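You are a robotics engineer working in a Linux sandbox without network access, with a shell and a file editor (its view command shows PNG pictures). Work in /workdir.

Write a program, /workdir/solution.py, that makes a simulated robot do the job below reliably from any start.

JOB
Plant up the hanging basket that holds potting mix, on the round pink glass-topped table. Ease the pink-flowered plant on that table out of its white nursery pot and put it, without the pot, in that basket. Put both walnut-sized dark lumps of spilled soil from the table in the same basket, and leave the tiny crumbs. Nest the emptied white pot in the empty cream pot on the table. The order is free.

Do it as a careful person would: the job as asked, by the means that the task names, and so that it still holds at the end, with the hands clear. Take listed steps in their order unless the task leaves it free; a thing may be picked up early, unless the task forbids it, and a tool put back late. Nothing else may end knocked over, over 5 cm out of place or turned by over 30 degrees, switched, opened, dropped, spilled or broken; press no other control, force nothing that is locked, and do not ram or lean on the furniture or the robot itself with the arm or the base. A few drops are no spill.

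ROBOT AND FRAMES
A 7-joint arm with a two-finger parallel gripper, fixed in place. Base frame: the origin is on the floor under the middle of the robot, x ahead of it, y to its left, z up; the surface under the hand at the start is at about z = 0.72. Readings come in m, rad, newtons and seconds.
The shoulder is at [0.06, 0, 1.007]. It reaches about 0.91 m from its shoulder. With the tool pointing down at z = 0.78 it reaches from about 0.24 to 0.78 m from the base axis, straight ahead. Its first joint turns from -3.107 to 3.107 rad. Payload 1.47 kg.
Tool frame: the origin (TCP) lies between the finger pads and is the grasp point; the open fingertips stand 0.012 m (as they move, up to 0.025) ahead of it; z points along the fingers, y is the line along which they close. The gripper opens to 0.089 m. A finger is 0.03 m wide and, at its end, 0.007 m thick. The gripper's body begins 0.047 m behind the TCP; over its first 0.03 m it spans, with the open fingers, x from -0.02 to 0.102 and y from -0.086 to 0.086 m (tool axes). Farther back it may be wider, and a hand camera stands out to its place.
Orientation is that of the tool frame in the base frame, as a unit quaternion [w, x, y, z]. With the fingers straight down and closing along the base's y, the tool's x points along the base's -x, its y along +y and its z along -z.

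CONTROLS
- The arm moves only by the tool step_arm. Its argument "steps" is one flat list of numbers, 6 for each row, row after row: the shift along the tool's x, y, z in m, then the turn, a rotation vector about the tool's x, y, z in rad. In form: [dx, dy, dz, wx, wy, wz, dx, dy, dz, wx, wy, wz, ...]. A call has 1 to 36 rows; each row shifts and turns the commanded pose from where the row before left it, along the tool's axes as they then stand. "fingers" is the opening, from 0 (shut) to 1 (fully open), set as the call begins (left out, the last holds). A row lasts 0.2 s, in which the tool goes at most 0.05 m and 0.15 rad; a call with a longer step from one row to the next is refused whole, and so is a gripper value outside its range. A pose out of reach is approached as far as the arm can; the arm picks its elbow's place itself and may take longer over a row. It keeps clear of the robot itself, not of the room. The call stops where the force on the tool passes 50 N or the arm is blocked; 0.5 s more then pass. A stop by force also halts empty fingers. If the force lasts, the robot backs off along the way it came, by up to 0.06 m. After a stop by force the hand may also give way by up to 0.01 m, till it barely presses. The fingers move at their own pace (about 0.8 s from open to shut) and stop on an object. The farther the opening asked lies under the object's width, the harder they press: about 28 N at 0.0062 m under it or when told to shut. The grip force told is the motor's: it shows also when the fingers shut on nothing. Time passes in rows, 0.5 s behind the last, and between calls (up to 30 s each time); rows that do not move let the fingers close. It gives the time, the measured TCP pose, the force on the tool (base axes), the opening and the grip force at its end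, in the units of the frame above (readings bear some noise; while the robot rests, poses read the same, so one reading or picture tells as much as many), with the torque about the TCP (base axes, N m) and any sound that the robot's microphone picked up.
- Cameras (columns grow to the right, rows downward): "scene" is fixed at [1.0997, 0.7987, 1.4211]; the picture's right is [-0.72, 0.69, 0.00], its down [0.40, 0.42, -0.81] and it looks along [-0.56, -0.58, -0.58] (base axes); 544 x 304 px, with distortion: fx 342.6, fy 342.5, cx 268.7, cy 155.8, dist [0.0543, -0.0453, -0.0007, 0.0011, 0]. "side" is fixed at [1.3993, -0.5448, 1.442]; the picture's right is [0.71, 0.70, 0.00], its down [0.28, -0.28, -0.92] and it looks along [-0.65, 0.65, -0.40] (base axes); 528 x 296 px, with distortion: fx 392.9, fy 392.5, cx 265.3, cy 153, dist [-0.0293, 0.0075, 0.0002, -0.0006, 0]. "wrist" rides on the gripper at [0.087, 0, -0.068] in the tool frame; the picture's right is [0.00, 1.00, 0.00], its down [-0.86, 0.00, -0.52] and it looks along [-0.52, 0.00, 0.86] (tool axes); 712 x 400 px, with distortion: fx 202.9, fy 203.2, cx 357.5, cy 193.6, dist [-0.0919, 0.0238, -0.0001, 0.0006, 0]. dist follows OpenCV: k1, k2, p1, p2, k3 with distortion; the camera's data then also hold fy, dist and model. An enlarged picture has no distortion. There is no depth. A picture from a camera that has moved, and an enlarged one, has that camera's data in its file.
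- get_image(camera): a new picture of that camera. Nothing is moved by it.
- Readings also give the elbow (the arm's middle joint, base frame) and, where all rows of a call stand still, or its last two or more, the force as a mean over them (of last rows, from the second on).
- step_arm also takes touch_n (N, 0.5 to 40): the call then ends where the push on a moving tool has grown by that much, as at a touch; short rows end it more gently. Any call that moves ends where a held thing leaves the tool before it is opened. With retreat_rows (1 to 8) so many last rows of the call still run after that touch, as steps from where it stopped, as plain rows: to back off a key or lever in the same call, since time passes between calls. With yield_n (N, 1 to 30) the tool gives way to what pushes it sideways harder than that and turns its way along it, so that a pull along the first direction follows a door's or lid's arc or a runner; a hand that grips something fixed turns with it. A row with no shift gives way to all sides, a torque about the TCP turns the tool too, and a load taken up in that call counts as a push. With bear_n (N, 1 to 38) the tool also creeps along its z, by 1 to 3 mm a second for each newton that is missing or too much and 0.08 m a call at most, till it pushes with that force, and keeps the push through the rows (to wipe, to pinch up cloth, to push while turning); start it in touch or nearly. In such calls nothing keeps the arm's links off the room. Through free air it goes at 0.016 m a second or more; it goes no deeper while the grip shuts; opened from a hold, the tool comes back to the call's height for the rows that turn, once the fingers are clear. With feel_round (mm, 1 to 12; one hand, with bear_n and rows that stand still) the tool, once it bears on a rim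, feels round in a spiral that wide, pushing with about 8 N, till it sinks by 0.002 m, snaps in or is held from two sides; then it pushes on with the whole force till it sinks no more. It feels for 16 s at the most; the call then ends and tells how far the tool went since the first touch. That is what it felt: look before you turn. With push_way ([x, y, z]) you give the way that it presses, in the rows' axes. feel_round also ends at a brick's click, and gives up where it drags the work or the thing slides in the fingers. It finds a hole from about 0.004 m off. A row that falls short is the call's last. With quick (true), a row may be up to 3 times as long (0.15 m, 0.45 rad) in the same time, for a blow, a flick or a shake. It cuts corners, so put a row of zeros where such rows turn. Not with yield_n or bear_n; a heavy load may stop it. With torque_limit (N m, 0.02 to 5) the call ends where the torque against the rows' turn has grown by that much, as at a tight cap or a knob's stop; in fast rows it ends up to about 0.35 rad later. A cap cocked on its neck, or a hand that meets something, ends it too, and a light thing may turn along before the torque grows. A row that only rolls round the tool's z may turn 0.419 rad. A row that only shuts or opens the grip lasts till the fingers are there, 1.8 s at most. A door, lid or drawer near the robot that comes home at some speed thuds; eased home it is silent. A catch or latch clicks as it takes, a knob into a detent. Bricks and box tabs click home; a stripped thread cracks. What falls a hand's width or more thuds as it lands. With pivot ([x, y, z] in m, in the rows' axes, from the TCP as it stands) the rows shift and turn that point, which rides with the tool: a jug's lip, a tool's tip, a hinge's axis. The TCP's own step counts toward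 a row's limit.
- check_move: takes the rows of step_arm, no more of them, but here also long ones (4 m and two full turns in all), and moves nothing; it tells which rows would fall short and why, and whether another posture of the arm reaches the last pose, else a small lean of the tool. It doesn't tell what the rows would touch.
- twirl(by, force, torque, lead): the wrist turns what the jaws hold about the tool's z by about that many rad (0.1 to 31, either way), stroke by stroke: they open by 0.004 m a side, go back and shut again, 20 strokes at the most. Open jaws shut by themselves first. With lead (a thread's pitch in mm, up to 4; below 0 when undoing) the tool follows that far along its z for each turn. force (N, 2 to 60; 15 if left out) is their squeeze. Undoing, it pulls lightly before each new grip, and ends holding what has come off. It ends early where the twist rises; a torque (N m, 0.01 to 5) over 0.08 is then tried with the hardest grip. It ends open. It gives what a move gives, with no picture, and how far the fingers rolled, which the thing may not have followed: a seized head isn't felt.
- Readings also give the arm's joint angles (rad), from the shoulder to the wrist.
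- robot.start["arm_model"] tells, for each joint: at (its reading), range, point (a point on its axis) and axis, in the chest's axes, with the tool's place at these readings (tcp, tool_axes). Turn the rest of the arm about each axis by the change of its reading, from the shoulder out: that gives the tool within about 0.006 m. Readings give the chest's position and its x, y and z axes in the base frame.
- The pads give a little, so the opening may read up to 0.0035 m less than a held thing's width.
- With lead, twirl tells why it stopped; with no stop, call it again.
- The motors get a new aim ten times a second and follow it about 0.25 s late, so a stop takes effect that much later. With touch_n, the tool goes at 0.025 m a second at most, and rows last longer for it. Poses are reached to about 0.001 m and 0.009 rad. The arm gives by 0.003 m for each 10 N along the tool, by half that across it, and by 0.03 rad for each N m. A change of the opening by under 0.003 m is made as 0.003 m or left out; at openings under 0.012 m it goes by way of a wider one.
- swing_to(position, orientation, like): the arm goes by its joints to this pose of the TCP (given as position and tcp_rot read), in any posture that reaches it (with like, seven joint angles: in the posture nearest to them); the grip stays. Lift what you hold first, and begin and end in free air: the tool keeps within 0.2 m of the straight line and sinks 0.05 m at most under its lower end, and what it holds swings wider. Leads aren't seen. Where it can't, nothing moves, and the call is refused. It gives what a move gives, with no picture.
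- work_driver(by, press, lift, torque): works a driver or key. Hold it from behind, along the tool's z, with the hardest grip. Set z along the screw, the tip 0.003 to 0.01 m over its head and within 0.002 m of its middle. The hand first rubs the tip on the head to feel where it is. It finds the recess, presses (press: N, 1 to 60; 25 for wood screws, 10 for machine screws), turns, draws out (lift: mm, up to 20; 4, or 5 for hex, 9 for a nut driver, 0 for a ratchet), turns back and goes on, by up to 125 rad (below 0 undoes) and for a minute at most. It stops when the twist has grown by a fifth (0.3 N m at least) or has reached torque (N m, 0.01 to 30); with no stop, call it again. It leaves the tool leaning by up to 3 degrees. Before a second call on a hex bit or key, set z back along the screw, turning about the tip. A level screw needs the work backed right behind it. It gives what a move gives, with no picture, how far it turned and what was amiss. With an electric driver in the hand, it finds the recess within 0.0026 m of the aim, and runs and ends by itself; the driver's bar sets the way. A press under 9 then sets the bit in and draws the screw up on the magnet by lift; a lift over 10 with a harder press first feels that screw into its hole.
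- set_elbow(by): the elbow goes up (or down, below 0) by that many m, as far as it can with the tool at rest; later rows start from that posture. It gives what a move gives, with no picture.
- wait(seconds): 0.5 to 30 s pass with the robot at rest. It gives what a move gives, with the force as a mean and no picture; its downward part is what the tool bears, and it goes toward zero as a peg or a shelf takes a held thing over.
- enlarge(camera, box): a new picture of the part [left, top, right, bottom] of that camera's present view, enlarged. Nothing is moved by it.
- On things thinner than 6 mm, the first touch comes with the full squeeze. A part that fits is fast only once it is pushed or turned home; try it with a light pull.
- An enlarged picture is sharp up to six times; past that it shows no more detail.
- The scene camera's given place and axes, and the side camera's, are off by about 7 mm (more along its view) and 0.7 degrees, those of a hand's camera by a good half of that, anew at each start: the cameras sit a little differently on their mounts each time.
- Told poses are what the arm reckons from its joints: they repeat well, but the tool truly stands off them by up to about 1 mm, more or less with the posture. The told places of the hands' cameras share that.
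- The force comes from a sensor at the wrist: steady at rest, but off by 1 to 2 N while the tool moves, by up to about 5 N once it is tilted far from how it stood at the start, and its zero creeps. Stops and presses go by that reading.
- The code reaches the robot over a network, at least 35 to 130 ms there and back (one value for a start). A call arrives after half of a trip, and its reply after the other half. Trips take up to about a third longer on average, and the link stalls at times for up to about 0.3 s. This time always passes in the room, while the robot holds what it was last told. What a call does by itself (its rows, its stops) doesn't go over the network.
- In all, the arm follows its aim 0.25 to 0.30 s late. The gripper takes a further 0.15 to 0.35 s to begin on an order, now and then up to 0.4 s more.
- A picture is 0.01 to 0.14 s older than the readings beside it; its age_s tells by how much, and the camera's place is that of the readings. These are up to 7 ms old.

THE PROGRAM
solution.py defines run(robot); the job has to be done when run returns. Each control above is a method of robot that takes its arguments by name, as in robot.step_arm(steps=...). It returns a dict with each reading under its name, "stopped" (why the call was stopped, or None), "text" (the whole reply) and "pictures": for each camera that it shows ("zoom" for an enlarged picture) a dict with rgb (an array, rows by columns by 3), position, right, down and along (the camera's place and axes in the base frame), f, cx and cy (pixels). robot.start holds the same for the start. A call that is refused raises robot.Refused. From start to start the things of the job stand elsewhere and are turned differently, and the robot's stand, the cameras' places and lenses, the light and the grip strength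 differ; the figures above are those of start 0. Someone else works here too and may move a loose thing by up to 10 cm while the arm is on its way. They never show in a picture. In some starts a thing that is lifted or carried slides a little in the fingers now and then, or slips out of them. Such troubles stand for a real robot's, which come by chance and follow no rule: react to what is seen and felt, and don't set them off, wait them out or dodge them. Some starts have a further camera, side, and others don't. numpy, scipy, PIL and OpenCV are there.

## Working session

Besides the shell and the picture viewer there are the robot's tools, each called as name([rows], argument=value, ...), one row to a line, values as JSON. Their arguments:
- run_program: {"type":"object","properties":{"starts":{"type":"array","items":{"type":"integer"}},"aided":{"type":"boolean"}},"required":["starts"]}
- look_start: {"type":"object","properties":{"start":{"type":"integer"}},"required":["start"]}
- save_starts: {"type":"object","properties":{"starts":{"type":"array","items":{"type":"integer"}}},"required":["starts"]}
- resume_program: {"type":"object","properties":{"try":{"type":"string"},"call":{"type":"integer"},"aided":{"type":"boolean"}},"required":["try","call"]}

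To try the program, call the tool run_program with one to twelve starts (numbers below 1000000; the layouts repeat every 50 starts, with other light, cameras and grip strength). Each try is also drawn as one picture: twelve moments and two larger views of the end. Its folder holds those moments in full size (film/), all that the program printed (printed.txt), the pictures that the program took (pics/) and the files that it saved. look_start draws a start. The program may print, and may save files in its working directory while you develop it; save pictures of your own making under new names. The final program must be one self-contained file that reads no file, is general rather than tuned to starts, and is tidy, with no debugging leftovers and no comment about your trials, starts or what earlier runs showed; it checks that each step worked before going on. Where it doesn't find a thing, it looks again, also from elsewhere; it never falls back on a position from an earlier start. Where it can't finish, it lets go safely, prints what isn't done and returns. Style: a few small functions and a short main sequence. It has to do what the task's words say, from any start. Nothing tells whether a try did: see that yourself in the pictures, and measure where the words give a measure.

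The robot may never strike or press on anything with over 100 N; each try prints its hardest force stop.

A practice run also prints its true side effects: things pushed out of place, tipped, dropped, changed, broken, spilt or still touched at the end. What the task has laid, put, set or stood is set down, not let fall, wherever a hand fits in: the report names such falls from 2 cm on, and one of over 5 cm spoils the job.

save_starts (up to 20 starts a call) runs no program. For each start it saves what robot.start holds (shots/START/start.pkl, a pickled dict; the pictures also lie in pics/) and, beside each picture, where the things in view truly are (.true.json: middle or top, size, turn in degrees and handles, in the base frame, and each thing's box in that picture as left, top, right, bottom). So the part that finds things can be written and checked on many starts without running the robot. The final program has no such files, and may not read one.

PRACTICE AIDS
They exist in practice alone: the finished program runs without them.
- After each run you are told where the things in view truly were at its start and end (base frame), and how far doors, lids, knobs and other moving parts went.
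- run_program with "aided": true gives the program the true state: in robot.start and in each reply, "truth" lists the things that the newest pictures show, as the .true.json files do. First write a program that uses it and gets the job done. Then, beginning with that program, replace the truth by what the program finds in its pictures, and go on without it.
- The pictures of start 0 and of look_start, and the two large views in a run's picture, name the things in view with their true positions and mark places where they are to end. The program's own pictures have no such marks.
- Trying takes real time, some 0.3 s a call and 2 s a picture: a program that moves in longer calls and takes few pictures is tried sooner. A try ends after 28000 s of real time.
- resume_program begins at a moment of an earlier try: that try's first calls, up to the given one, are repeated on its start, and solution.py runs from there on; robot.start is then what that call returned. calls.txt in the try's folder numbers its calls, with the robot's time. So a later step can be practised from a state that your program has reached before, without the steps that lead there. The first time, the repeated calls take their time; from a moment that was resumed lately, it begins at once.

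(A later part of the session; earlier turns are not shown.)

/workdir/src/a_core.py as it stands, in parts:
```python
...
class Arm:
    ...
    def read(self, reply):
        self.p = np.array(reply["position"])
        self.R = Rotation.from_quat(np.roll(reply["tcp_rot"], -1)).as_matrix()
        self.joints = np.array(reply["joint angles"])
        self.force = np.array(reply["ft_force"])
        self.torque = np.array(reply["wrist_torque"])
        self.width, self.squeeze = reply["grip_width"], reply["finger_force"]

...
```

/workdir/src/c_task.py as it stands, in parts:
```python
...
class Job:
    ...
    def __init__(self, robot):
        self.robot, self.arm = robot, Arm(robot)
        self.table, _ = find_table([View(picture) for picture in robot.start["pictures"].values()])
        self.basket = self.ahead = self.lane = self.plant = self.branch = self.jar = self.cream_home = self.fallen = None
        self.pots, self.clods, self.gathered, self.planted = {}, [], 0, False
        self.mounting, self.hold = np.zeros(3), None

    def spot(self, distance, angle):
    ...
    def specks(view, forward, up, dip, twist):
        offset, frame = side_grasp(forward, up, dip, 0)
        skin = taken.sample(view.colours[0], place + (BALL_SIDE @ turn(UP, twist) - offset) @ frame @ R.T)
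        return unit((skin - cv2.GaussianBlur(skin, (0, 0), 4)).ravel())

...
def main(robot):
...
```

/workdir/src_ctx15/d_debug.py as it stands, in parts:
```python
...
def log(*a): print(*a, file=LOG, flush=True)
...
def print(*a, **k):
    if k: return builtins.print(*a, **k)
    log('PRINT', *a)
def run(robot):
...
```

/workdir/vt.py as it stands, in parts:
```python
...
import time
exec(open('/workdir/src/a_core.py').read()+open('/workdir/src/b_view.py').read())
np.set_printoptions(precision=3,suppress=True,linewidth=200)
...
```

```bash
cd /workdir && sed -n 360,700p src/c_task.py; cat src/d_debug.py; cat b.sh sum.sh f.sh
```

```text
        arm.grip(OPEN)
        arm.go(at_height(arm.p, TABLE + 0.038), tool(azimuth_of(forward), 78, 180), step=0.003)
        lift_pot(arm, arm.p + 0.012 * forward, arm.R)


def pour(job, hand, steeper):
    """Tip the pot till the leaves lie on the table, and draw it back off the root ball."""
    arm = job.arm
    grasp = side_grasp(-0.006, 0.036, 7.5, 180, hand)
    spot, azimuth = job.spot(0.267, 178.5), job.ahead + 9.6

    def tipped(s):
        return held(spot + 0.02 * UP, leaning(azimuth + 30 * (1 - s), 5 + 53 * s), grasp, (POT_FOOT, 0))

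    carry_pot(arm, *tipped(0))
    arm.follow([tipped(s) for s in np.linspace(0, 1, 9)])
    for along, rise, tilt in POUR:
        mouth = spot + along * heading(azimuth) + rise * UP
        arm.go(*held(mouth, leaning(azimuth, tilt + steeper), grasp, (POT_RIM, POT_HEIGHT)), step=0.004, sweep=0.04)
        if arm.squeeze < 7 and arm.aim > 0.07:
            arm.grip(arm.aim - 0.0032)
    arm.go(*held(job.spot(*STAND) + 0.15 * heading(azimuth + 170) + 0.07 * UP,
                 leaning(azimuth + 10, 55) @ turn(UP, 0.7 * hand), side_grasp(-0.008, 0.04, 8, 180)))


def stand_heading(job):
    def pose_at(slew):
        return held(job.spot(*STAND), np.eye(3), side_grasp(-0.1, 0.032, 18, 180, job.ahead + 44.6 - slew))

    return job.ahead + 44.6 - slew_to_reach(job.arm, pose_at, 40)


def right_pot(job):
    """Bring the pot upright, just over a free place beside the plant."""
    grasp = side_grasp(-0.008, 0.04, 8, 180)
    spot, azimuth = job.spot(*STAND), stand_heading(job)
    job.arm.follow([held(spot - 0.03 * heading(azimuth) + 0.03 * UP, leaning(azimuth, 4), grasp),
                    held(spot + 0.02 * UP, leaning(azimuth, 4), grasp)])


def stand_pot(job):
    arm, azimuth = job.arm, stand_heading(job)
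    if arm.lower(arm.p[2] - 0.035, 2) and arm.p[2] > TABLE + 0.046:
        arm.lower(TABLE + 0.04, 10)
    arm.grip(OPEN)
    start, R, u = arm.p, tool(azimuth, 72, 180), heading(azimuth)
    job.pots["white"] = job.spot(*STAND)
    arm.go(start - 0.008 * u - 0.008 * UP, R, step=0.004)
    arm.go(start - 0.09 * u - 0.008 * UP, R, step=0.008)
    arm.go(start - 0.12 * u + 0.2 * UP, tool(azimuth, 30, 180))


def pick_up_fallen(job):
    """Straddle the narrow end of the fallen pot, take it farther up, and stand it again."""
    arm, azimuth = job.arm, stand_heading(job)
    poses = [held(*job.fallen, side_grasp(forward, up, 8, 180))
             for forward, up in ((-0.16, 0.003), (-0.06, 0.003), (-0.008, 0.003), (-0.008, 0.04))]
    arm.travel(*poses[0], OPEN)
    arm.go(*poses[1])
    if arm.go(*poses[2], step=0.005, touch_n=3):
        raise Setback("the fingers met the pot")
    arm.go(*poses[3], step=0.004)
    arm.grip(0.079)
    if not arm.holds():
        raise Setback("missed the fallen pot")
    arm.go(at_height(arm.p, 0.97), step=0.02)
    arm.go(at_height(job.spot(*STAND) - 0.06 * heading(azimuth), 0.97), tool(azimuth, 0, 180))
    arm.go(arm.p - 0.06 * UP, tool(azimuth, 70, 180))
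    right_pot(job)
    stand_pot(job)


def unpot(job):
    if job.plant[1][2, 2] < 0.8 and job.look(job.see_ball, job.plant[0], 0.08, job.sides(job.plant[0])[:2]):
        return True
    job.find(job.see_potted, job.table, 0.15)
    hand = grasp_potted(job)
    full = job.arm.load()
    job.plant = (job.spot(0.237, 177) + 0.03 * UP, leaning(job.ahead, LYING))
    for steeper in (0, 6, 12):
        pour(job, hand, steeper)
        right_pot(job)
        emptied = full - job.arm.load() > 1.7
        if emptied:
            break
    stand_pot(job)
    return emptied


# ---------------------------------------------------------------- moving empty pots

def rim_pose(foot, side, flip, lean, rise):
    """The pinch on the wall of a pot at the given side, the pads parallel to the wall and leaning along it."""
    R = turn(heading(side + 90), 7) @ tool(side + 90 * flip, -lean)
    slant = 0.011 * np.sin(np.radians(lean)) * heading(side + 90 * flip)
    return foot + slant + (POT_RIM - 0.0025) * heading(side) + (POT_HEIGHT - 0.002 + rise) * UP, R


def pinch_pot(job, name, target, lift, turns):
    """Pinch a pot's rim at a side where the hand has room all the way to the target."""
    arm, foot = job.arm, job.pots[name]

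    def way(side, flip, lean, by):
        poses = [rim_pose(foot, side, flip, lean, rise) for rise in (0.16, 0.025, 0, lift + target[2] - foot[2])]
        poses += [rim_pose(target, side + by, flip, lean, rise) for rise in (lift, 0)]
        return lean + abs(by) / 30 + abs(wrapped(side + by - azimuth_of(-target))) / 60, poses

    ways = [way(*choice) for choice in product(range(0, 360, 15), (1, -1), (0, 20, 35), turns)]
    poses = best_way(arm, ways, 0.03, job.obstacles("white", "cream"), 0.025)
    arm.travel(*poses[0], 0.032)
    arm.go(*poses[1])
    if not job.see_pot([job.view()], name, foot, 0.02, 0.15) or apart(foot, job.pots[name]) > 0.015:
        raise Setback("the pot is no longer there")
    if arm.go(*poses[2], step=0.005, touch_n=4):
        raise Setback("the fingers met the rim")
    arm.grip(0.012)
    arm.grip(0)
    if not arm.holds():
        arm.grip(0.03)
        raise Setback("missed the rim")
    return poses[3:]


def release_pot(job, name, foot):
    job.arm.grip(0.02)
    job.arm.go(job.arm.p - 0.1 * job.arm.R[:, 2])
    job.pots[name] = foot


def shift_pot(job, name, target):
    """Move a pot, or two nested ones, just over the table without turning it."""
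    arm = job.arm
    *poses, (home, _) = pinch_pot(job, name, target, 0.006, (0,))
    arm.follow(poses, step=0.012)
    arm.lower(home[2] - 0.008, 2)
    release_pot(job, name, target)


def make_room(job):
    """Move the cream pot aside if it stands where the plant is to be tipped out."""
    cream = job.pots["cream"]
    job.find(lambda views: job.see_pot(views, "cream", cream, 0.2), cream)
    cream = job.pots["cream"]
    if apart(cream, job.spot(*STAND)) > 0.125 and apart(cream, job.spot(0.1, 180)) > 0.17:
        return True
    if job.cream_home is None:
        job.cream_home = cream
    shift_pot(job, "cream", job.spot(0.22, 251))
    return False


def put_back(job):
    if job.cream_home is None:
        return True
    job.find(lambda views: job.see_pot(views, "white", job.pots["white"], 0.12), job.pots["white"])
    if apart(job.pots["white"], job.cream_home) < 0.02:
        return True
    shift_pot(job, "white", job.cream_home + NESTED * UP)
    return False


def nest(job):
    arm = job.arm
    job.find(job.see_pots, (job.pots["white"] + job.pots["cream"]) / 2)
    if job.fallen:
        pick_up_fallen(job)
        return False
    foot, target = job.pots["white"], job.pots["cream"] + NESTED * UP
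    lifted, over, (home, R) = pinch_pot(job, "white", target, 0.105, (0, 30, -30, 60, -60))
    arm.go(*lifted, step=0.025)
    arm.go(*over, step=0.025, sweep=0.1)
    if not arm.go(home + 0.04 * UP, R, step=0.015, touch_n=3):
        arm.lower(home[2] - 0.025, 3)
    if not arm.holds():
        raise Slip("the fingers are empty")
    if abs(arm.p[2] - home[2]) > 0.012:
        arm.follow([over, lifted], step=0.025, sweep=0.1)
        arm.lower(TABLE + 0.1, 2)
        release_pot(job, "white", foot)
        raise Setback("the pot did not sink into the other")
    release_pot(job, "white", target)
    del job.pots["cream"]
    return True


# ---------------------------------------------------------------- planting

def grasp_ball(job):
    """Slide the open fingers along the lying root ball from its foot, leaning off the trailing branch."""
    arm, (foot, axes) = job.arm, job.plant
    lean = np.sign(job.branch) * np.clip(70 - abs(job.branch), 0, 49)
    hover, *poses = [held(foot, axes @ turn(UP, lean), side_grasp(*way, 0)) for way in SLIDE_ON]
    if clearance([hover] + poses, OPEN, job.obstacles("plant")) < -0.01:
        raise Setback("there is no room for the hand")
    arm.travel(*hover, OPEN)
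    evidence = Evidence([job.view()], "ball", job.hulls("plant"))
    seen, _, share = find_lying(evidence, BALL, LYING, foot + BALL_HEIGHT / 2 * axes[:, 2], 0, [azimuth_of(axes[:, 2])])
    if share < 0.4 or apart(seen, foot) > 0.015:
        raise Setback("the plant is no longer there")
    if arm.follow(poses, step=0.005, touch_n=15) and arm.off(poses[-1]) > 0.018:
        raise Setback("something is in the hand's way")
    for width in np.arange(0.0798, 0.06, -0.0032):
        arm.grip(width)
        if arm.squeeze > 13:
            return
    raise Setback("missed the root ball")


def measure_hold(taken, now, place, R):
    """The hand's place on the root ball (forward, up, dip), from how its specks have moved since it was taken."""
    def specks(view, forward, up, dip, twist):
        offset, frame = side_grasp(forward, up, dip, 0)
        skin = taken.sample(view.colours[0], place + (BALL_SIDE @ turn(UP, twist) - offset) @ frame @ R.T)
        return unit((skin - cv2.GaussianBlur(skin, (0, 0), 4)).ravel())

    pattern = specks(taken, *BALL_HOLD, 0)
    guesses = product(np.arange(-0.02, 0, 0.004), np.arange(0.063, 0.095, 0.003), range(-5, 22, 3), range(-8, 9, 4))
    hold = climb(lambda hold: specks(now, *hold) @ pattern, guesses, (0.002, 0.001, 1, 2))
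    log('SEE hold', hold, '%.2f' % (specks(now, *hold) @ pattern))
    return hold[:3] if specks(now, *hold) @ pattern > 0.55 else SAGGED_HOLD


def planting_pose(job, reach, z, left=6):
    """The hand holding the plant beyond the basket's middle, leaning it outward and towards its branch."""
    forward = heading(job.lane)
    axes = turn(forward, -left * np.sign(job.branch)) @ leaning(job.lane, max(7, 19 - job.hold[2]))
    place, R = held(job.basket + reach * forward, axes, side_grasp(*job.hold, 0))
    return at_height(place, z), R


def carry_plant(job):
    """Right the plant and carry it over the rim of the basket."""
    arm, (_, axes), taken = job.arm, job.plant, job.view()
    start, R, hinge = arm.p, arm.R, unit(np.cross(axes[:, 2], UP))
    back = -0.05 * heading(azimuth_of(axes[:, 2]))
    job.hold = SAGGED_HOLD
    over, level = planting_pose(job, REACH, 0.97, 0)
    try:
        arm.follow([(start + 0.1 * s * UP + min(4 * s, 1) * back, turn(hinge, s * LYING) @ R)
                    for s in np.linspace(0, 0.95, 16)[1:]])
        arm.follow([(at_height(job.spot(0.12, 195), over[2]), level), (over, level)], step=0.025)
        job.hold = measure_hold(taken, job.view(), start, R)
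        arm.go(*planting_pose(job, REACH, 0.915), step=0.012, sweep=0.06)
    finally:
        job.plant = (at_height(arm.p, TABLE), axes)


def bed_in(job):
    """Rock the root ball down into the mix till it stands firm, drawing it back as its foot slides down the slope."""
    arm = job.arm
    load = arm.load()
    arm.lower(0.88, 2.5)
    z, seated = arm.p[2], 0
    for step in range(1, 18):
        if z > 0.857 and load + arm.force[2] < 10:
            z -= 0.005
        else:
            seated += 1
        p, R = planting_pose(job, REACH - 0.002 * min(step, 10), z)
        arm.follow([(p, R @ turn(UP, roll)) for roll in (4, -4, 4, -4, 0)], sweep=0.07)
        if seated >= 3 and step >= 10:
            break


def leave_plant(job):
    """Open the fingers, turn them off the branch, and back out from under the leaves."""
    arm = job.arm
    arm.grip(OPEN)
    start, R = arm.p, arm.R
    away = 14 - slew_to_reach(arm, lambda by: (start, turn(UP, 14 - by) @ R), 10) if job.branch > 0 else 0
    with suppress(Setback):
        arm.go(start + 0.004 * UP, turn(UP, away) @ R, sweep=0.06)
    arm.follow([(start - back * heading(job.lane + away) + rise * UP, tool(job.lane + away, 90 - dip))
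                for back, rise, dip in EXIT], step=0.007, sweep=0.05)


def find_plant(job):
    """View the lying plant from behind its foot, where the leaves hide neither ball nor branch."""
    for _ in range(2):
        foot, axes = job.plant
        job.find(job.see_ball, foot, 0.08, azimuth_of(axes[:, 2]) + np.array([50, -50, 180, 110, -110]))
        if apart(foot, job.plant[0]) < 0.04 and axes[:, 2] @ job.plant[1][:, 2] > 0.95:
            break


def plant_up(job):
    if apart(job.plant[0], job.basket) < BASKET_RIM and job.look(job.see_planted, job.basket, 0.1, job.sides(job.basket)):
        return True
    find_plant(job)
    grasp_ball(job)
    carry_plant(job)
    try:
        bed_in(job)
    except Setback as why:
        print("bed_in:", why)
    leave_plant(job)
    return False


# ---------------------------------------------------------------- the job

def persist(job, step, tries):
    """Run a step till it reports that it is done."""
    for _ in range(tries):
        try:
            if step(job):
                return True
        except Setback as why:
            print(f"{step.__name__}: {why}")
            stand_clear(job)
    return False


def main(robot):
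    job = Job(robot)
    found = persist(job, survey, 3)
    gathered = found and persist(job, gather_clod, 10)
    bare = found and persist(job, make_room, 4) and persist(job, unpot, 3)
    nested = bare and persist(job, nest, 5)
    planted = bare and persist(job, plant_up, 5)
    gathered = gathered or planted and persist(job, gather_clod, 6)
    tidy = not nested or persist(job, put_back, 4)
    for done, part in ((gathered, "both lumps of soil in the basket"), (planted, "the plant in the basket"),
                       (nested, "the white pot in the cream pot"), (tidy, "the cream pot back in its place")):
        if not done:
            print("not done:", part)


LOG = open('log.txt', 'w')
np.set_printoptions(precision=3, suppress=True, linewidth=200)
def log(*a): print(*a, file=LOG, flush=True)
SHORT = {'pink calibrachoa plant': 'pl', 'pink calibrachoa nursery pot': 'pot', 'spare nursery pot': 'cr', 'planted hanging basket': 'bk', 'soil clod': 'cl', 'plant food jar': 'jar', 'plant label': 'lab'}
KEYS = {'stopped', 'text', 'time_s', 'position', 'tcp_rot', 'ft_force', 'wrist_torque', 'grip_width', 'finger_force', 'joint angles', 'elbow', 'chest position', 'chest axes', 'pictures', 'arm_model', 'truth', 'taken'}
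class Spy:
    def __init__(s, robot):
        s.robot = robot; s.start = dict(robot.start); s.start.setdefault('arm_model', None); s.last = robot.start; s.Refused = robot.Refused; s.seen = {}; s.n = 0
    def __getattr__(s, name):
        def call(**k):
            r = s.last = getattr(s.robot, name)(**k); s.n += 1; ch = []
            for t in r.get('truth', []):
                if t['name'] in SHORT:
                    key = SHORT[t['name']] + ('%d' % (t['size'][0] * 1000) if t['name'] == 'soil clod' else '')
                    v = np.r_[t['centre'], t['tilt'] / 1000, t['yaw'] / 3000]
                    if key not in s.seen or np.abs(v - s.seen[key]).max() > 0.0025:
                        s.seen[key] = v; ch.append('%s(%d %d %d t%d y%d)' % (key, *np.round(v[:3] * 1000), t['tilt'], t['yaw']))
            sh = [t for t in r.get('truth', []) if t['name'] == 'pink calibrachoa shoots']
            bent = sorted(int(t['now']) for t in sh if abs(t['now']) > 11)
            if bent: ch.append('sh%s' % bent)
            ch += ['%s=%s' % (k, str(r[k])[:60]) for k in r if k not in KEYS and not k.startswith('joints allow') and 'times' not in k and k != 'mean force' and not k.startswith('stopped')]
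            if 'position' in r:
                log(s.n, '(%d %d %d)' % tuple(np.round(np.array(r['position']) * 1000)), 'F%.0f,%.0f,%.0f' % tuple(r['ft_force']), 'w%.1f/%.0f' % (r['grip_width'] * 1000, r['finger_force']), 'j %.1f %.1f %.1f' % tuple(np.array(r['joint angles'])[[0, 2, 6]]), (r['stopped'] or '')[8:44], *[r[k] for k in r if 'sound' in k], *ch)
            elif ch: log(s.n, name, *ch)
            return r
        return call
import pickle, sys, builtins
TRUE = {}
def true_ball(T):
    pl = [t for t in T if t['name'] == 'pink calibrachoa plant']; sh = [t for t in T if t['name'] == 'pink calibrachoa shoots']
    if not pl or len(sh) < 4: return None
    c = np.array(pl[0]['centre']); ax = [np.array(t['axis']) for t in sh]
    A = unit(max((np.cross(x, y) for x in ax for y in ax), key=np.linalg.norm)); A *= np.sign(A @ (np.array(sh[0]['pivot']) - c))
    t = min(sh, key=lambda t: (np.array(t['centre']) - c) @ A); d = np.array(t['pivot']) - c
    e = unit(np.cross(t['axis'], A)); br = turn(A, 20) @ (e * np.sign(e @ d)); top = unit(UP - A * A[2] + 1e-9)
    return c, A, np.degrees(np.arctan2(br @ np.cross(top, A), br @ top))
def mm(v): return '(%s)' % ' '.join('%.0f' % (x * 1000) for x in v)
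def instrument():
    view = Job.view
    def view2(job):
        v = view(job); r = job.robot.last; job.count = getattr(job, 'count', 0) + 1; T = r.get('truth', [])
        for n in {t['name'] for t in T}: TRUE[n] = [t for t in T if t['name'] == n]
        if true_ball(T): TRUE['ball'] = true_ball(T)
        who = sys._getframe(1).f_code.co_name
        if who == 'carry_plant' and true_ball(T):
            c, A, b = true_ball(T); A_ = job.arm.R.T @ A; log('SEE truehold h%.0f dip %.1f side %.1f' % (1000 * ((job.arm.p - c) @ A + 0.0525), np.degrees(np.arctan2(-A_[2], -A_[0])), np.degrees(A_[1])))
        if who == 'look': who = getattr(sys._getframe(1).f_locals['see'], '__name__', 'x').strip('<>')
        pickle.dump(dict(tag=who, pic=r['pictures']['wrist'], truth=T, p=job.arm.p, R=job.arm.R, width=job.arm.width, mounting=job.mounting.copy(), table=job.table, basket=job.basket, pots=dict(job.pots), plant=job.plant), open('snap%02d_%s.pkl' % (job.count, who), 'wb'))
        return v
    Job.view = view2
    def err(name, p): return mm(min((p[:2] - t['centre'][:2] for t in TRUE[name]), key=np.linalg.norm)) if name in TRUE else mm(p)
    POTS = dict(white='pink calibrachoa nursery pot', cream='spare nursery pot')
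    shares = []
    for fn in ('find_upright', 'find_lying', 'find_table'):
        def wrap(f):
            def g(*a, **k):
                r = f(*a, **k); shares.append('%.2f' % r[-1]); return r
            return g
        globals()[fn] = wrap(globals()[fn])
    def told(name, text):
        f = getattr(Job, name)
        def g(job, *a, **k):
            r = f(job, *a, **k)
            try: t = text(job, *a)
            except Exception as e: t = ''
            log('SEE', name[4:], 'ok' if r else 'NO', t, *shares); shares.clear(); return r
        g.__name__ = name; setattr(Job, name, g)
    told('see_table', lambda j, v: 'T' + mm(j.table[:2]) + ' B' + err('planted hanging basket', j.basket) + ' ahead %.0f' % j.ahead)
    told('see_mounting', lambda j, v: mm(j.mounting[:2]))
    told('see_pot', lambda j, v, n, *a: n + err(POTS[n], j.pots[n]))
    told('see_clods', lambda j, v: ' '.join(err('soil clod', c) for c in j.clods))
    def ball(j, v):
        f, ax = j.plant
        if 'ball' not in TRUE: return mm(f) + ' az %.0f branch %.0f' % (azimuth_of(ax[:, 2]), j.branch)
        c, A, b = TRUE['ball']; t = mm(f + 0.0525 * ax[:, 2] - c) + ' daz %.0f tilt %.0f branch %.0f/%.0f' % (wrapped(azimuth_of(ax[:, 2]) - azimuth_of(A)), np.degrees(np.arccos(A[2])), j.branch, b)
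        return t
    told('see_pots', lambda j, v: ('FALLEN ' if j.fallen else '') + err(POTS['white'], j.pots['white']))
    told('see_ball', ball); told('see_planted', lambda j, v: '')
    for fn in PHASES:
        def wrap(f, fn=fn):
            def g(*a, **k):
                log('PHASE', fn); return f(*a, **k)
            g.__name__ = fn; return g
        if fn in globals(): globals()[fn] = wrap(globals()[fn])
    cw = clod_outline
    def cw2(v, c):
        e, a = cw(v, c); t = min(TRUE.get('soil clod', [dict(centre=c, yaw=0, size=[0], tilt=0)]), key=lambda t: apart(t['centre'], c))
        pickle.dump(dict(zoom=SPY.last['pictures']['zoom'], clod=c, truth=t), open('zoom%03d.pkl' % SPY.n, 'wb'))
        log('SEE cl%.0f %.0fx%.0f a%.0f%s' % (t['size'][0] * 1000, *(1000 * e), wrapped(2 * (a - t['yaw'])) / 2, ' t%d' % t['tilt'] if t['tilt'] > 9 else '')); return e, a
    globals()['clod_outline'] = cw2
    bw = best_way
    def bw2(arm, ways, width, obstacles, *a):
        poses = bw(arm, ways, width, obstacles, *a); g = clearance(poses, width, obstacles)
        log('SEE' if g < 0.005 else 'way', 'gap %.0f' % (g * 1000), sys._getframe(1).f_code.co_name); return poses
    globals()['best_way'] = bw2
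    grip = Arm.grip
    def grip2(arm, w):
        grip(arm, w); who = sys._getframe(1).f_code.co_name
        if who in ('close_on_clod', 'grasp_ball') and (arm.squeeze > 0.7 or SPY.last['stopped']): log('SEE g%.1f:%.1f/%.0f%s' % (w * 1000, arm.width * 1000, arm.squeeze, 'L' if SPY.last['stopped'] else ''))
    Arm.grip = grip2
PHASES = ('grasp_clod', 'carry_clod', 'grasp_potted', 'pour', 'stand_pot', 'right_pot', 'pinch_pot', 'grasp_ball', 'carry_plant', 'bed_in', 'leave_plant', 'stand_clear', 'pick_up_fallen')
def print(*a, **k):
    if k: return builtins.print(*a, **k)
    log('PRINT', *a)
def run(robot):
    global NO
    NO = STARTS.get((round(robot.start['position'][0], 3), round(robot.start['position'][1], 3)))
    log('START', NO, list(robot.start['pictures'])); instrument()
    global SPY; SPY = Spy(robot)
    try: globals().get('probe', main)(SPY)
    except Exception as e:
        import traceback; log('EXC', traceback.format_exc()[-700:]); builtins.print('EXC', repr(e)[:90])
    if 'ball' in TRUE: log('END tilt %.0f' % np.degrees(np.arccos(TRUE['ball'][1][2])), np.round(TRUE['ball'][1], 2))
STARTS= {(0.338, 0.413): 0, (0.377, 0.272): 1, (0.359, -0.105): 2, (0.373, 0.01): 3, (0.213, 0.411): 4, (0.387, 0.055): 5, (0.391, -0.043): 6, (0.364, 0.018): 7, (0.366, 0.139): 8, (0.294, 0.126): 9, (0.291, 0.36): 10, (0.336, 0.415): 11, (0.44, 0.185): 12, (0.335, 0.143): 13, (0.417, 0.25): 14, (0.354, -0.101): 15, (0.39, -0.028): 16, (0.38, -0.043): 17, (0.361, 0.152): 18, (0.383, -0.08): 19, (0.397, 0.253): 20, (0.303, 0.103): 21, (0.381, 0.075): 22, (0.313, 0.215): 23, (0.185, 0.307): 24, (0.374, 0.273): 25, (0.394, 0.033): 26, (0.346, 0.406): 27, (0.251, 0.441): 28, (0.388, 0.005): 29, (0.368, 0.31): 30, (0.188, 0.413): 31, (0.352, 0.267): 32, (0.377, 0.105): 33, (0.377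, 0.378): 34, (0.383, -0.083): 35, (0.216, 0.423): 36, (0.12, 0.447): 37, (0.384, 0.079): 38, (0.372, 0.121): 39, (0.22, 0.411): 40, (0.474, 0.246): 41, (0.249, 0.333): 42, (0.438, 0.176): 43, (0.344, 0.246): 44, (0.356, 0.398): 45, (0.409, 0.051): 46, (0.383, -0.021): 47, (0.36, 0.155): 48, (0.372, 0.275): 49}
ST0={'arm_model': {'at': [0.97564, 0.08762, 0.00279, 1.50901, -0.00105, 1.54601, -2.16386], 'range': [[-3.05433, 3.05433], [-2.02458, 2.05949], [-3.05433, 3.05433], [-0.05236, 3.15905], [-3.05433, 3.05433], [-1.65806, 3.10669], [-3.05433, 3.05433]], 'point': [[0.06, 0.0, 0.0], [0.06, 0.0, 0.0], [0.0744, 0.0212, 0.2919], [0.1036, 0.0646, 0.2873], [0.2959, 0.3503, 0.3559], [0.2959, 0.3503, 0.3559], [0.3383, 0.4132, 0.2589]], 'axis': [[0.0, 0.0, 1.0], [-0.8281, 0.5606, 0.0], [0.049, 0.0724, 0.9962], [-0.8296, 0.5583, 0.0002], [0.5582, 0.8293, -0.0258], [-0.8296, 0.5583, -0.0008], [0.0002, -0.0012, -1.0]], 'slides': [False, False, False, False, False, False, False], 'tcp': [0.3383, 0.413, 0.1091], 'tool_axes': [[-1.0, -0.0006, -0.0002], [-0.0006, 1.0, -0.0012], [0.0002, -0.0012, -1.0]]}, 'chest position': [-0.0001, -0.0, 1.0069], 'position': [0.3382, 0.4131, 1.116], 'tcp_rot': [0.0, -0.001, 1.0, -0.001]}

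_K = Kinematics
def Kinematics(start): return _K(start if start['time_s'] == 0 else ST0)
#!/bin/bash
cd /workdir/src; cat "$@" > ../solution.py; python3 -m pyflakes ../solution.py 2>/dev/null | head; python3 -c "import ast;ast.parse(open('/workdir/solution.py').read())"
#!/bin/bash
# sum.sh RUNPREFIX : one block per start
for d in $(ls -dv /workdir/runs/$1*); do echo -n "${d##*_start}: "; grep -h "^\(${2:-SEE\|PRINT\|EXC\|END}\)" $d/log.txt | grep -v "^SEE \(pot ok\|table ok\|clods\)" | sed 's/^SEE //; s/ ok / /; s/^pot //; s/^PRINT [a-z_]*: /!/' | cut -c1-110 | paste -sd'|' ; done
f () { sed -n "/$2/,/$3/p" runs/$1/log.txt | grep -v "^SEE \(pot\|clods\)\|^[0-9]* get_image$" | sed 's/ in row [0-9]*: the force on the tool cha.\?/ TOUCH/; s/ in row \([0-9]*\): the held thing left the t[o]*/ LEFT\1/; s/ j -\?[0-9.]* -\?[0-9.]* -\?[0-9.]*//' | cut -c1-${5:-120} | head -${4:-40}; }
```

```bash
cd /workdir && . ./f.sh; f 132_start83 "PHASE carry_plant" "END" 60 150; ls runs/132_start83; cat runs/132_start83/printed.txt | head; python3 tl.py 132
```

```text
PHASE carry_plant
193 (413 162 782) F-7,-4,8 w84.5/16  sh[-15]
194 get_image sh[-15]
SEE truehold h71 dip 16.4 side -0.4
195 (374 136 876) F0,0,-3 w86.1/16  pl(374 137 853 t13 y-58)
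196 (695 511 972) F0,0,-2 w86.1/17  pl(696 511 950 t13 y-78)
197 (694 512 972) F0,0,-3 w86.1/17 
SEE truehold h74 dip 6.4 side 0.3
SEE hold [-0.004  0.076  4.812  0.375] 0.85
199 (695 522 916) F2,-2,0 w86.1/17  pl(698 520 895 t16 y-80) cl41(566 393 816 t34 y164)
PHASE bed_in
200 (695 522 916) F2,-2,-0 w86.1/17 
201 (697 521 911) F0,1,-2 w85.8/17 TOUCH pl(699 516 890 t20 y-78)
202 (692 521 907) F1,-2,-1 w85.8/16  pl(693 514 887 t23 y-77)
203 (692 522 900) F-0,-0,-2 w85.8/16  pl(693 515 881 t23 y-78) sh[-15]
204 (690 519 895) F-0,-0,-2 w85.8/16  pl(692 512 876 t23 y-77) sh[-18]
205 (691 517 890) F0,-0,-1 w85.8/17  pl(692 510 871 t23 y-77) sh[-21]
206 (689 515 886) F1,-1,-1 w85.8/16  pl(690 508 867 t23 y-77) sh[-23]
207 (688 514 880) F0,-1,-1 w85.8/16  pl(690 507 861 t23 y-78) sh[-27]
208 (687 512 876) F0,0,-0 w85.8/16  pl(688 505 856 t23 y-77) sh[-30]
209 (687 509 871) F-0,-0,-0 w85.8/16  pl(687 502 852 t23 y-78) cl41(566 394 815 t29 y165) sh[-32]
210 (685 508 866) F0,-0,2 w85.8/16  pl(686 501 847 t24 y-77) sh[-35]
211 (684 507 862) F1,0,4 w85.1/16  pl(685 499 843 t25 y-77) sh[-37]
212 (685 507 858) F-0,-1,5 w85.1/16  pl(685 498 839 t26 y-76) sh[-41]
213 (685 505 856) F0,-1,5 w85.1/15  sh[-41]
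214 (684 507 855) F0,-1,6 w85.1/15  sh[-42]
215 (684 506 855) F0,-1,5 w84.8/15  sh[-41]
PHASE leave_plant
216 (684 506 855) F2,-1,3 w89.0/0  pl(684 495 840 t23 y-73) sh[-31]
217 (683 506 855) F-0,0,2 w89.0/0  pl(684 498 841 t25 y-62) sh[-29]
218 (646 365 1018) F-0,0,1 w89.0/0  pl(689 491 841 t21 y-59)
219 (643 351 1105) F-0,0,1 w89.0/0 
220 (598 282 1071) F-0,0,1 w89.0/0  pl(692 493 840 t25 y-55)
221 (596 282 1069) F-0,0,0 w89.0/0  pl(695 495 839 t29 y-51)
222 (596 282 1069) F-0,0,1 w89.0/0 
224 (503 428 1070) F-0,-0,1 w89.0/0  pl(696 496 838 t32 y-49)
225 (503 427 1070) F-0,0,1 w89.0/0 
226 (503 427 1070) F-0,0,0 w89.0/0 
SEE planted ok  0.80 0.25
END tilt 32 [0.28 0.45 0.85]
calls.txt
film
film.png
log.txt
pics
printed.txt
snap01_see_table.pkl
snap02_see_table.pkl
snap03_see_mounting.pkl
snap04_see_mounting.pkl
snap05_see_mounting.pkl
snap06_see_table.pkl
snap07_see_table.pkl
snap08_see_clods.pkl
snap09_see_clods.pkl
snap10_measure_clod.pkl
snap11_grasp_clod.pkl
snap12_see_clods.pkl
snap13_see_clods.pkl
snap14_measure_clod.pkl
snap15_grasp_clod.pkl
snap16_see_clods.pkl
snap17_see_clods.pkl
snap18_lambda.pkl
snap19_lambda.pkl
snap20_see_potted.pkl
snap21_see_potted.pkl
snap22_see_again.pkl
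snap23_see_again.pkl
snap24_see_pots.pkl
snap25_see_pots.pkl
snap26_pinch_pot.pkl
snap27_see_ball.pkl
snap28_see_ball.pkl
snap29_see_ball.pkl
snap30_see_ball.pkl
snap31_grasp_ball.pkl
snap32_carry_plant.pkl
snap33_carry_plant.pkl
snap34_see_planted.pkl
snap35_see_planted.pkl
solution.py
zoom041.pkl
zoom071.pkl
 132/83 F 5 tcp855  93,  4,839 t26 -41 |  90,  3,840 t23 -31 |  92,  5,841 t25 -29 |  89, -3,841 t21   - => fwd 32 left -1
 132/84 F 7 tcp852  93,  4,836 t20 -31 |  88,  3,840 t16 -15 |  88,  3,840 t16 -13 |  86, -1,840 t16   - => fwd 16 left 3
 132/87 F10 tcp854  93,  8,838 t13 -23 |  93,  6,844 t11 -12 |  95,  7,844 t12   - |  96,  2,844 t14   - => fwd 16 left -1
 132/88 F11 tcp852  90,  7,835 t18 -31 |  88,  5,843 t14 -13 |  90,  7,842 t15   - |  85,  4,843 t11   - => fwd 11 left 2
 132/89 F 9 tcp853  90,  7,838 t15 -26 |  89,  5,842 t13 -14 |  89,  4,843 t14   - |  84,  1,843 t 8   - => fwd 7 left 1
 132/90 F 7 tcp856  86, 10,843 t12 -18 |  86, 10,843 t12 -11 |  85, 13,842 t11   - |  81,  1,840 t10   - => fwd 9 left -9
 132/91 F 8 tcp853  96,  3,840 t10 -18 |  95,  2,843 t 9   - |  98,  7,843 t11   - |  96,  2,842 t 8   - => fwd 8 left -1
 132/92 F10 tcp852  92,  3,838 t18 -32 |  88,  2,842 t15 -16 |  89,  1,843 t15   - |  84, -0,841 t12   - => fwd 11 left 5
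```

```bash
cd /workdir && cp -r src src_ctx16 && python3 - <<'E'
import re
p='src/a_core.py'; s=open(p).read()
s=s.replace('''        self.torque = np.array(reply["wrist_torque"])\n''','')
open(p,'w').write(s)
p='src/c_task.py'; s=open(p).read()
s=s.replace('''    log('SEE hold', hold, '%.2f' % (specks(now, *hold) @ pattern))\n''','')
s=s.replace('def main(robot):','def run(robot):')
s=s.replace('''        except Setback as why:
            print(f"{step.__name__}: {why}")''','''        except (Setback, job.robot.Refused) as why:
            print(f"{step.__name__}: {why}")''')
s=s.replace('''        self.basket = self.ahead = self.lane = self.plant = self.branch = self.jar = self.cream_home = self.fallen = None
        self.pots, self.clods, self.gathered, self.planted = {}, [], 0, False
        self.mounting, self.hold = np.zeros(3), None
''','''        self.basket = self.ahead = self.lane = self.jar = self.cream_home = self.fallen = None
        self.plant = self.branch = self.hold = None
        self.pots, self.clods, self.gathered, self.planted = {}, [], 0, False
        self.mounting = np.zeros(3)
''')
open(p,'w').write(s)
p='src/d_debug.py'; s=open(p).read()
s=s.replace("LOG = open('log.txt', 'w')","main = run\nLOG = open('log.txt', 'w')")
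s=s.replace("    bw = best_way\n","""    mh = measure_hold
    def mh2(*a):
        h = mh(*a); log('SEE hold', np.array(h)); return h
    globals()['measure_hold'] = mh2
    bw = best_way
""")
open(p,'w').write(s)
E
cat src/a_core.py src/b_view.py src/c_task.py > /tmp/final.py; awk 'length>120{print FILENAME": "FNR": "length}' src/a_core.py src/b_view.py src/c_task.py; python3 -m pyflakes /tmp/final.py; wc /tmp/final.py; ./b.sh a_core.py b_view.py c_task.py d_debug.py; grep -n "hold" tl.py | head
```

```text
src/b_view.py: 103: 125
src/b_view.py: 205: 121
src/c_task.py: 30: 127
src/c_task.py: 646: 122
 1246  7090 57263 /tmp/final.py
python3.13: No module named pyflakes
```

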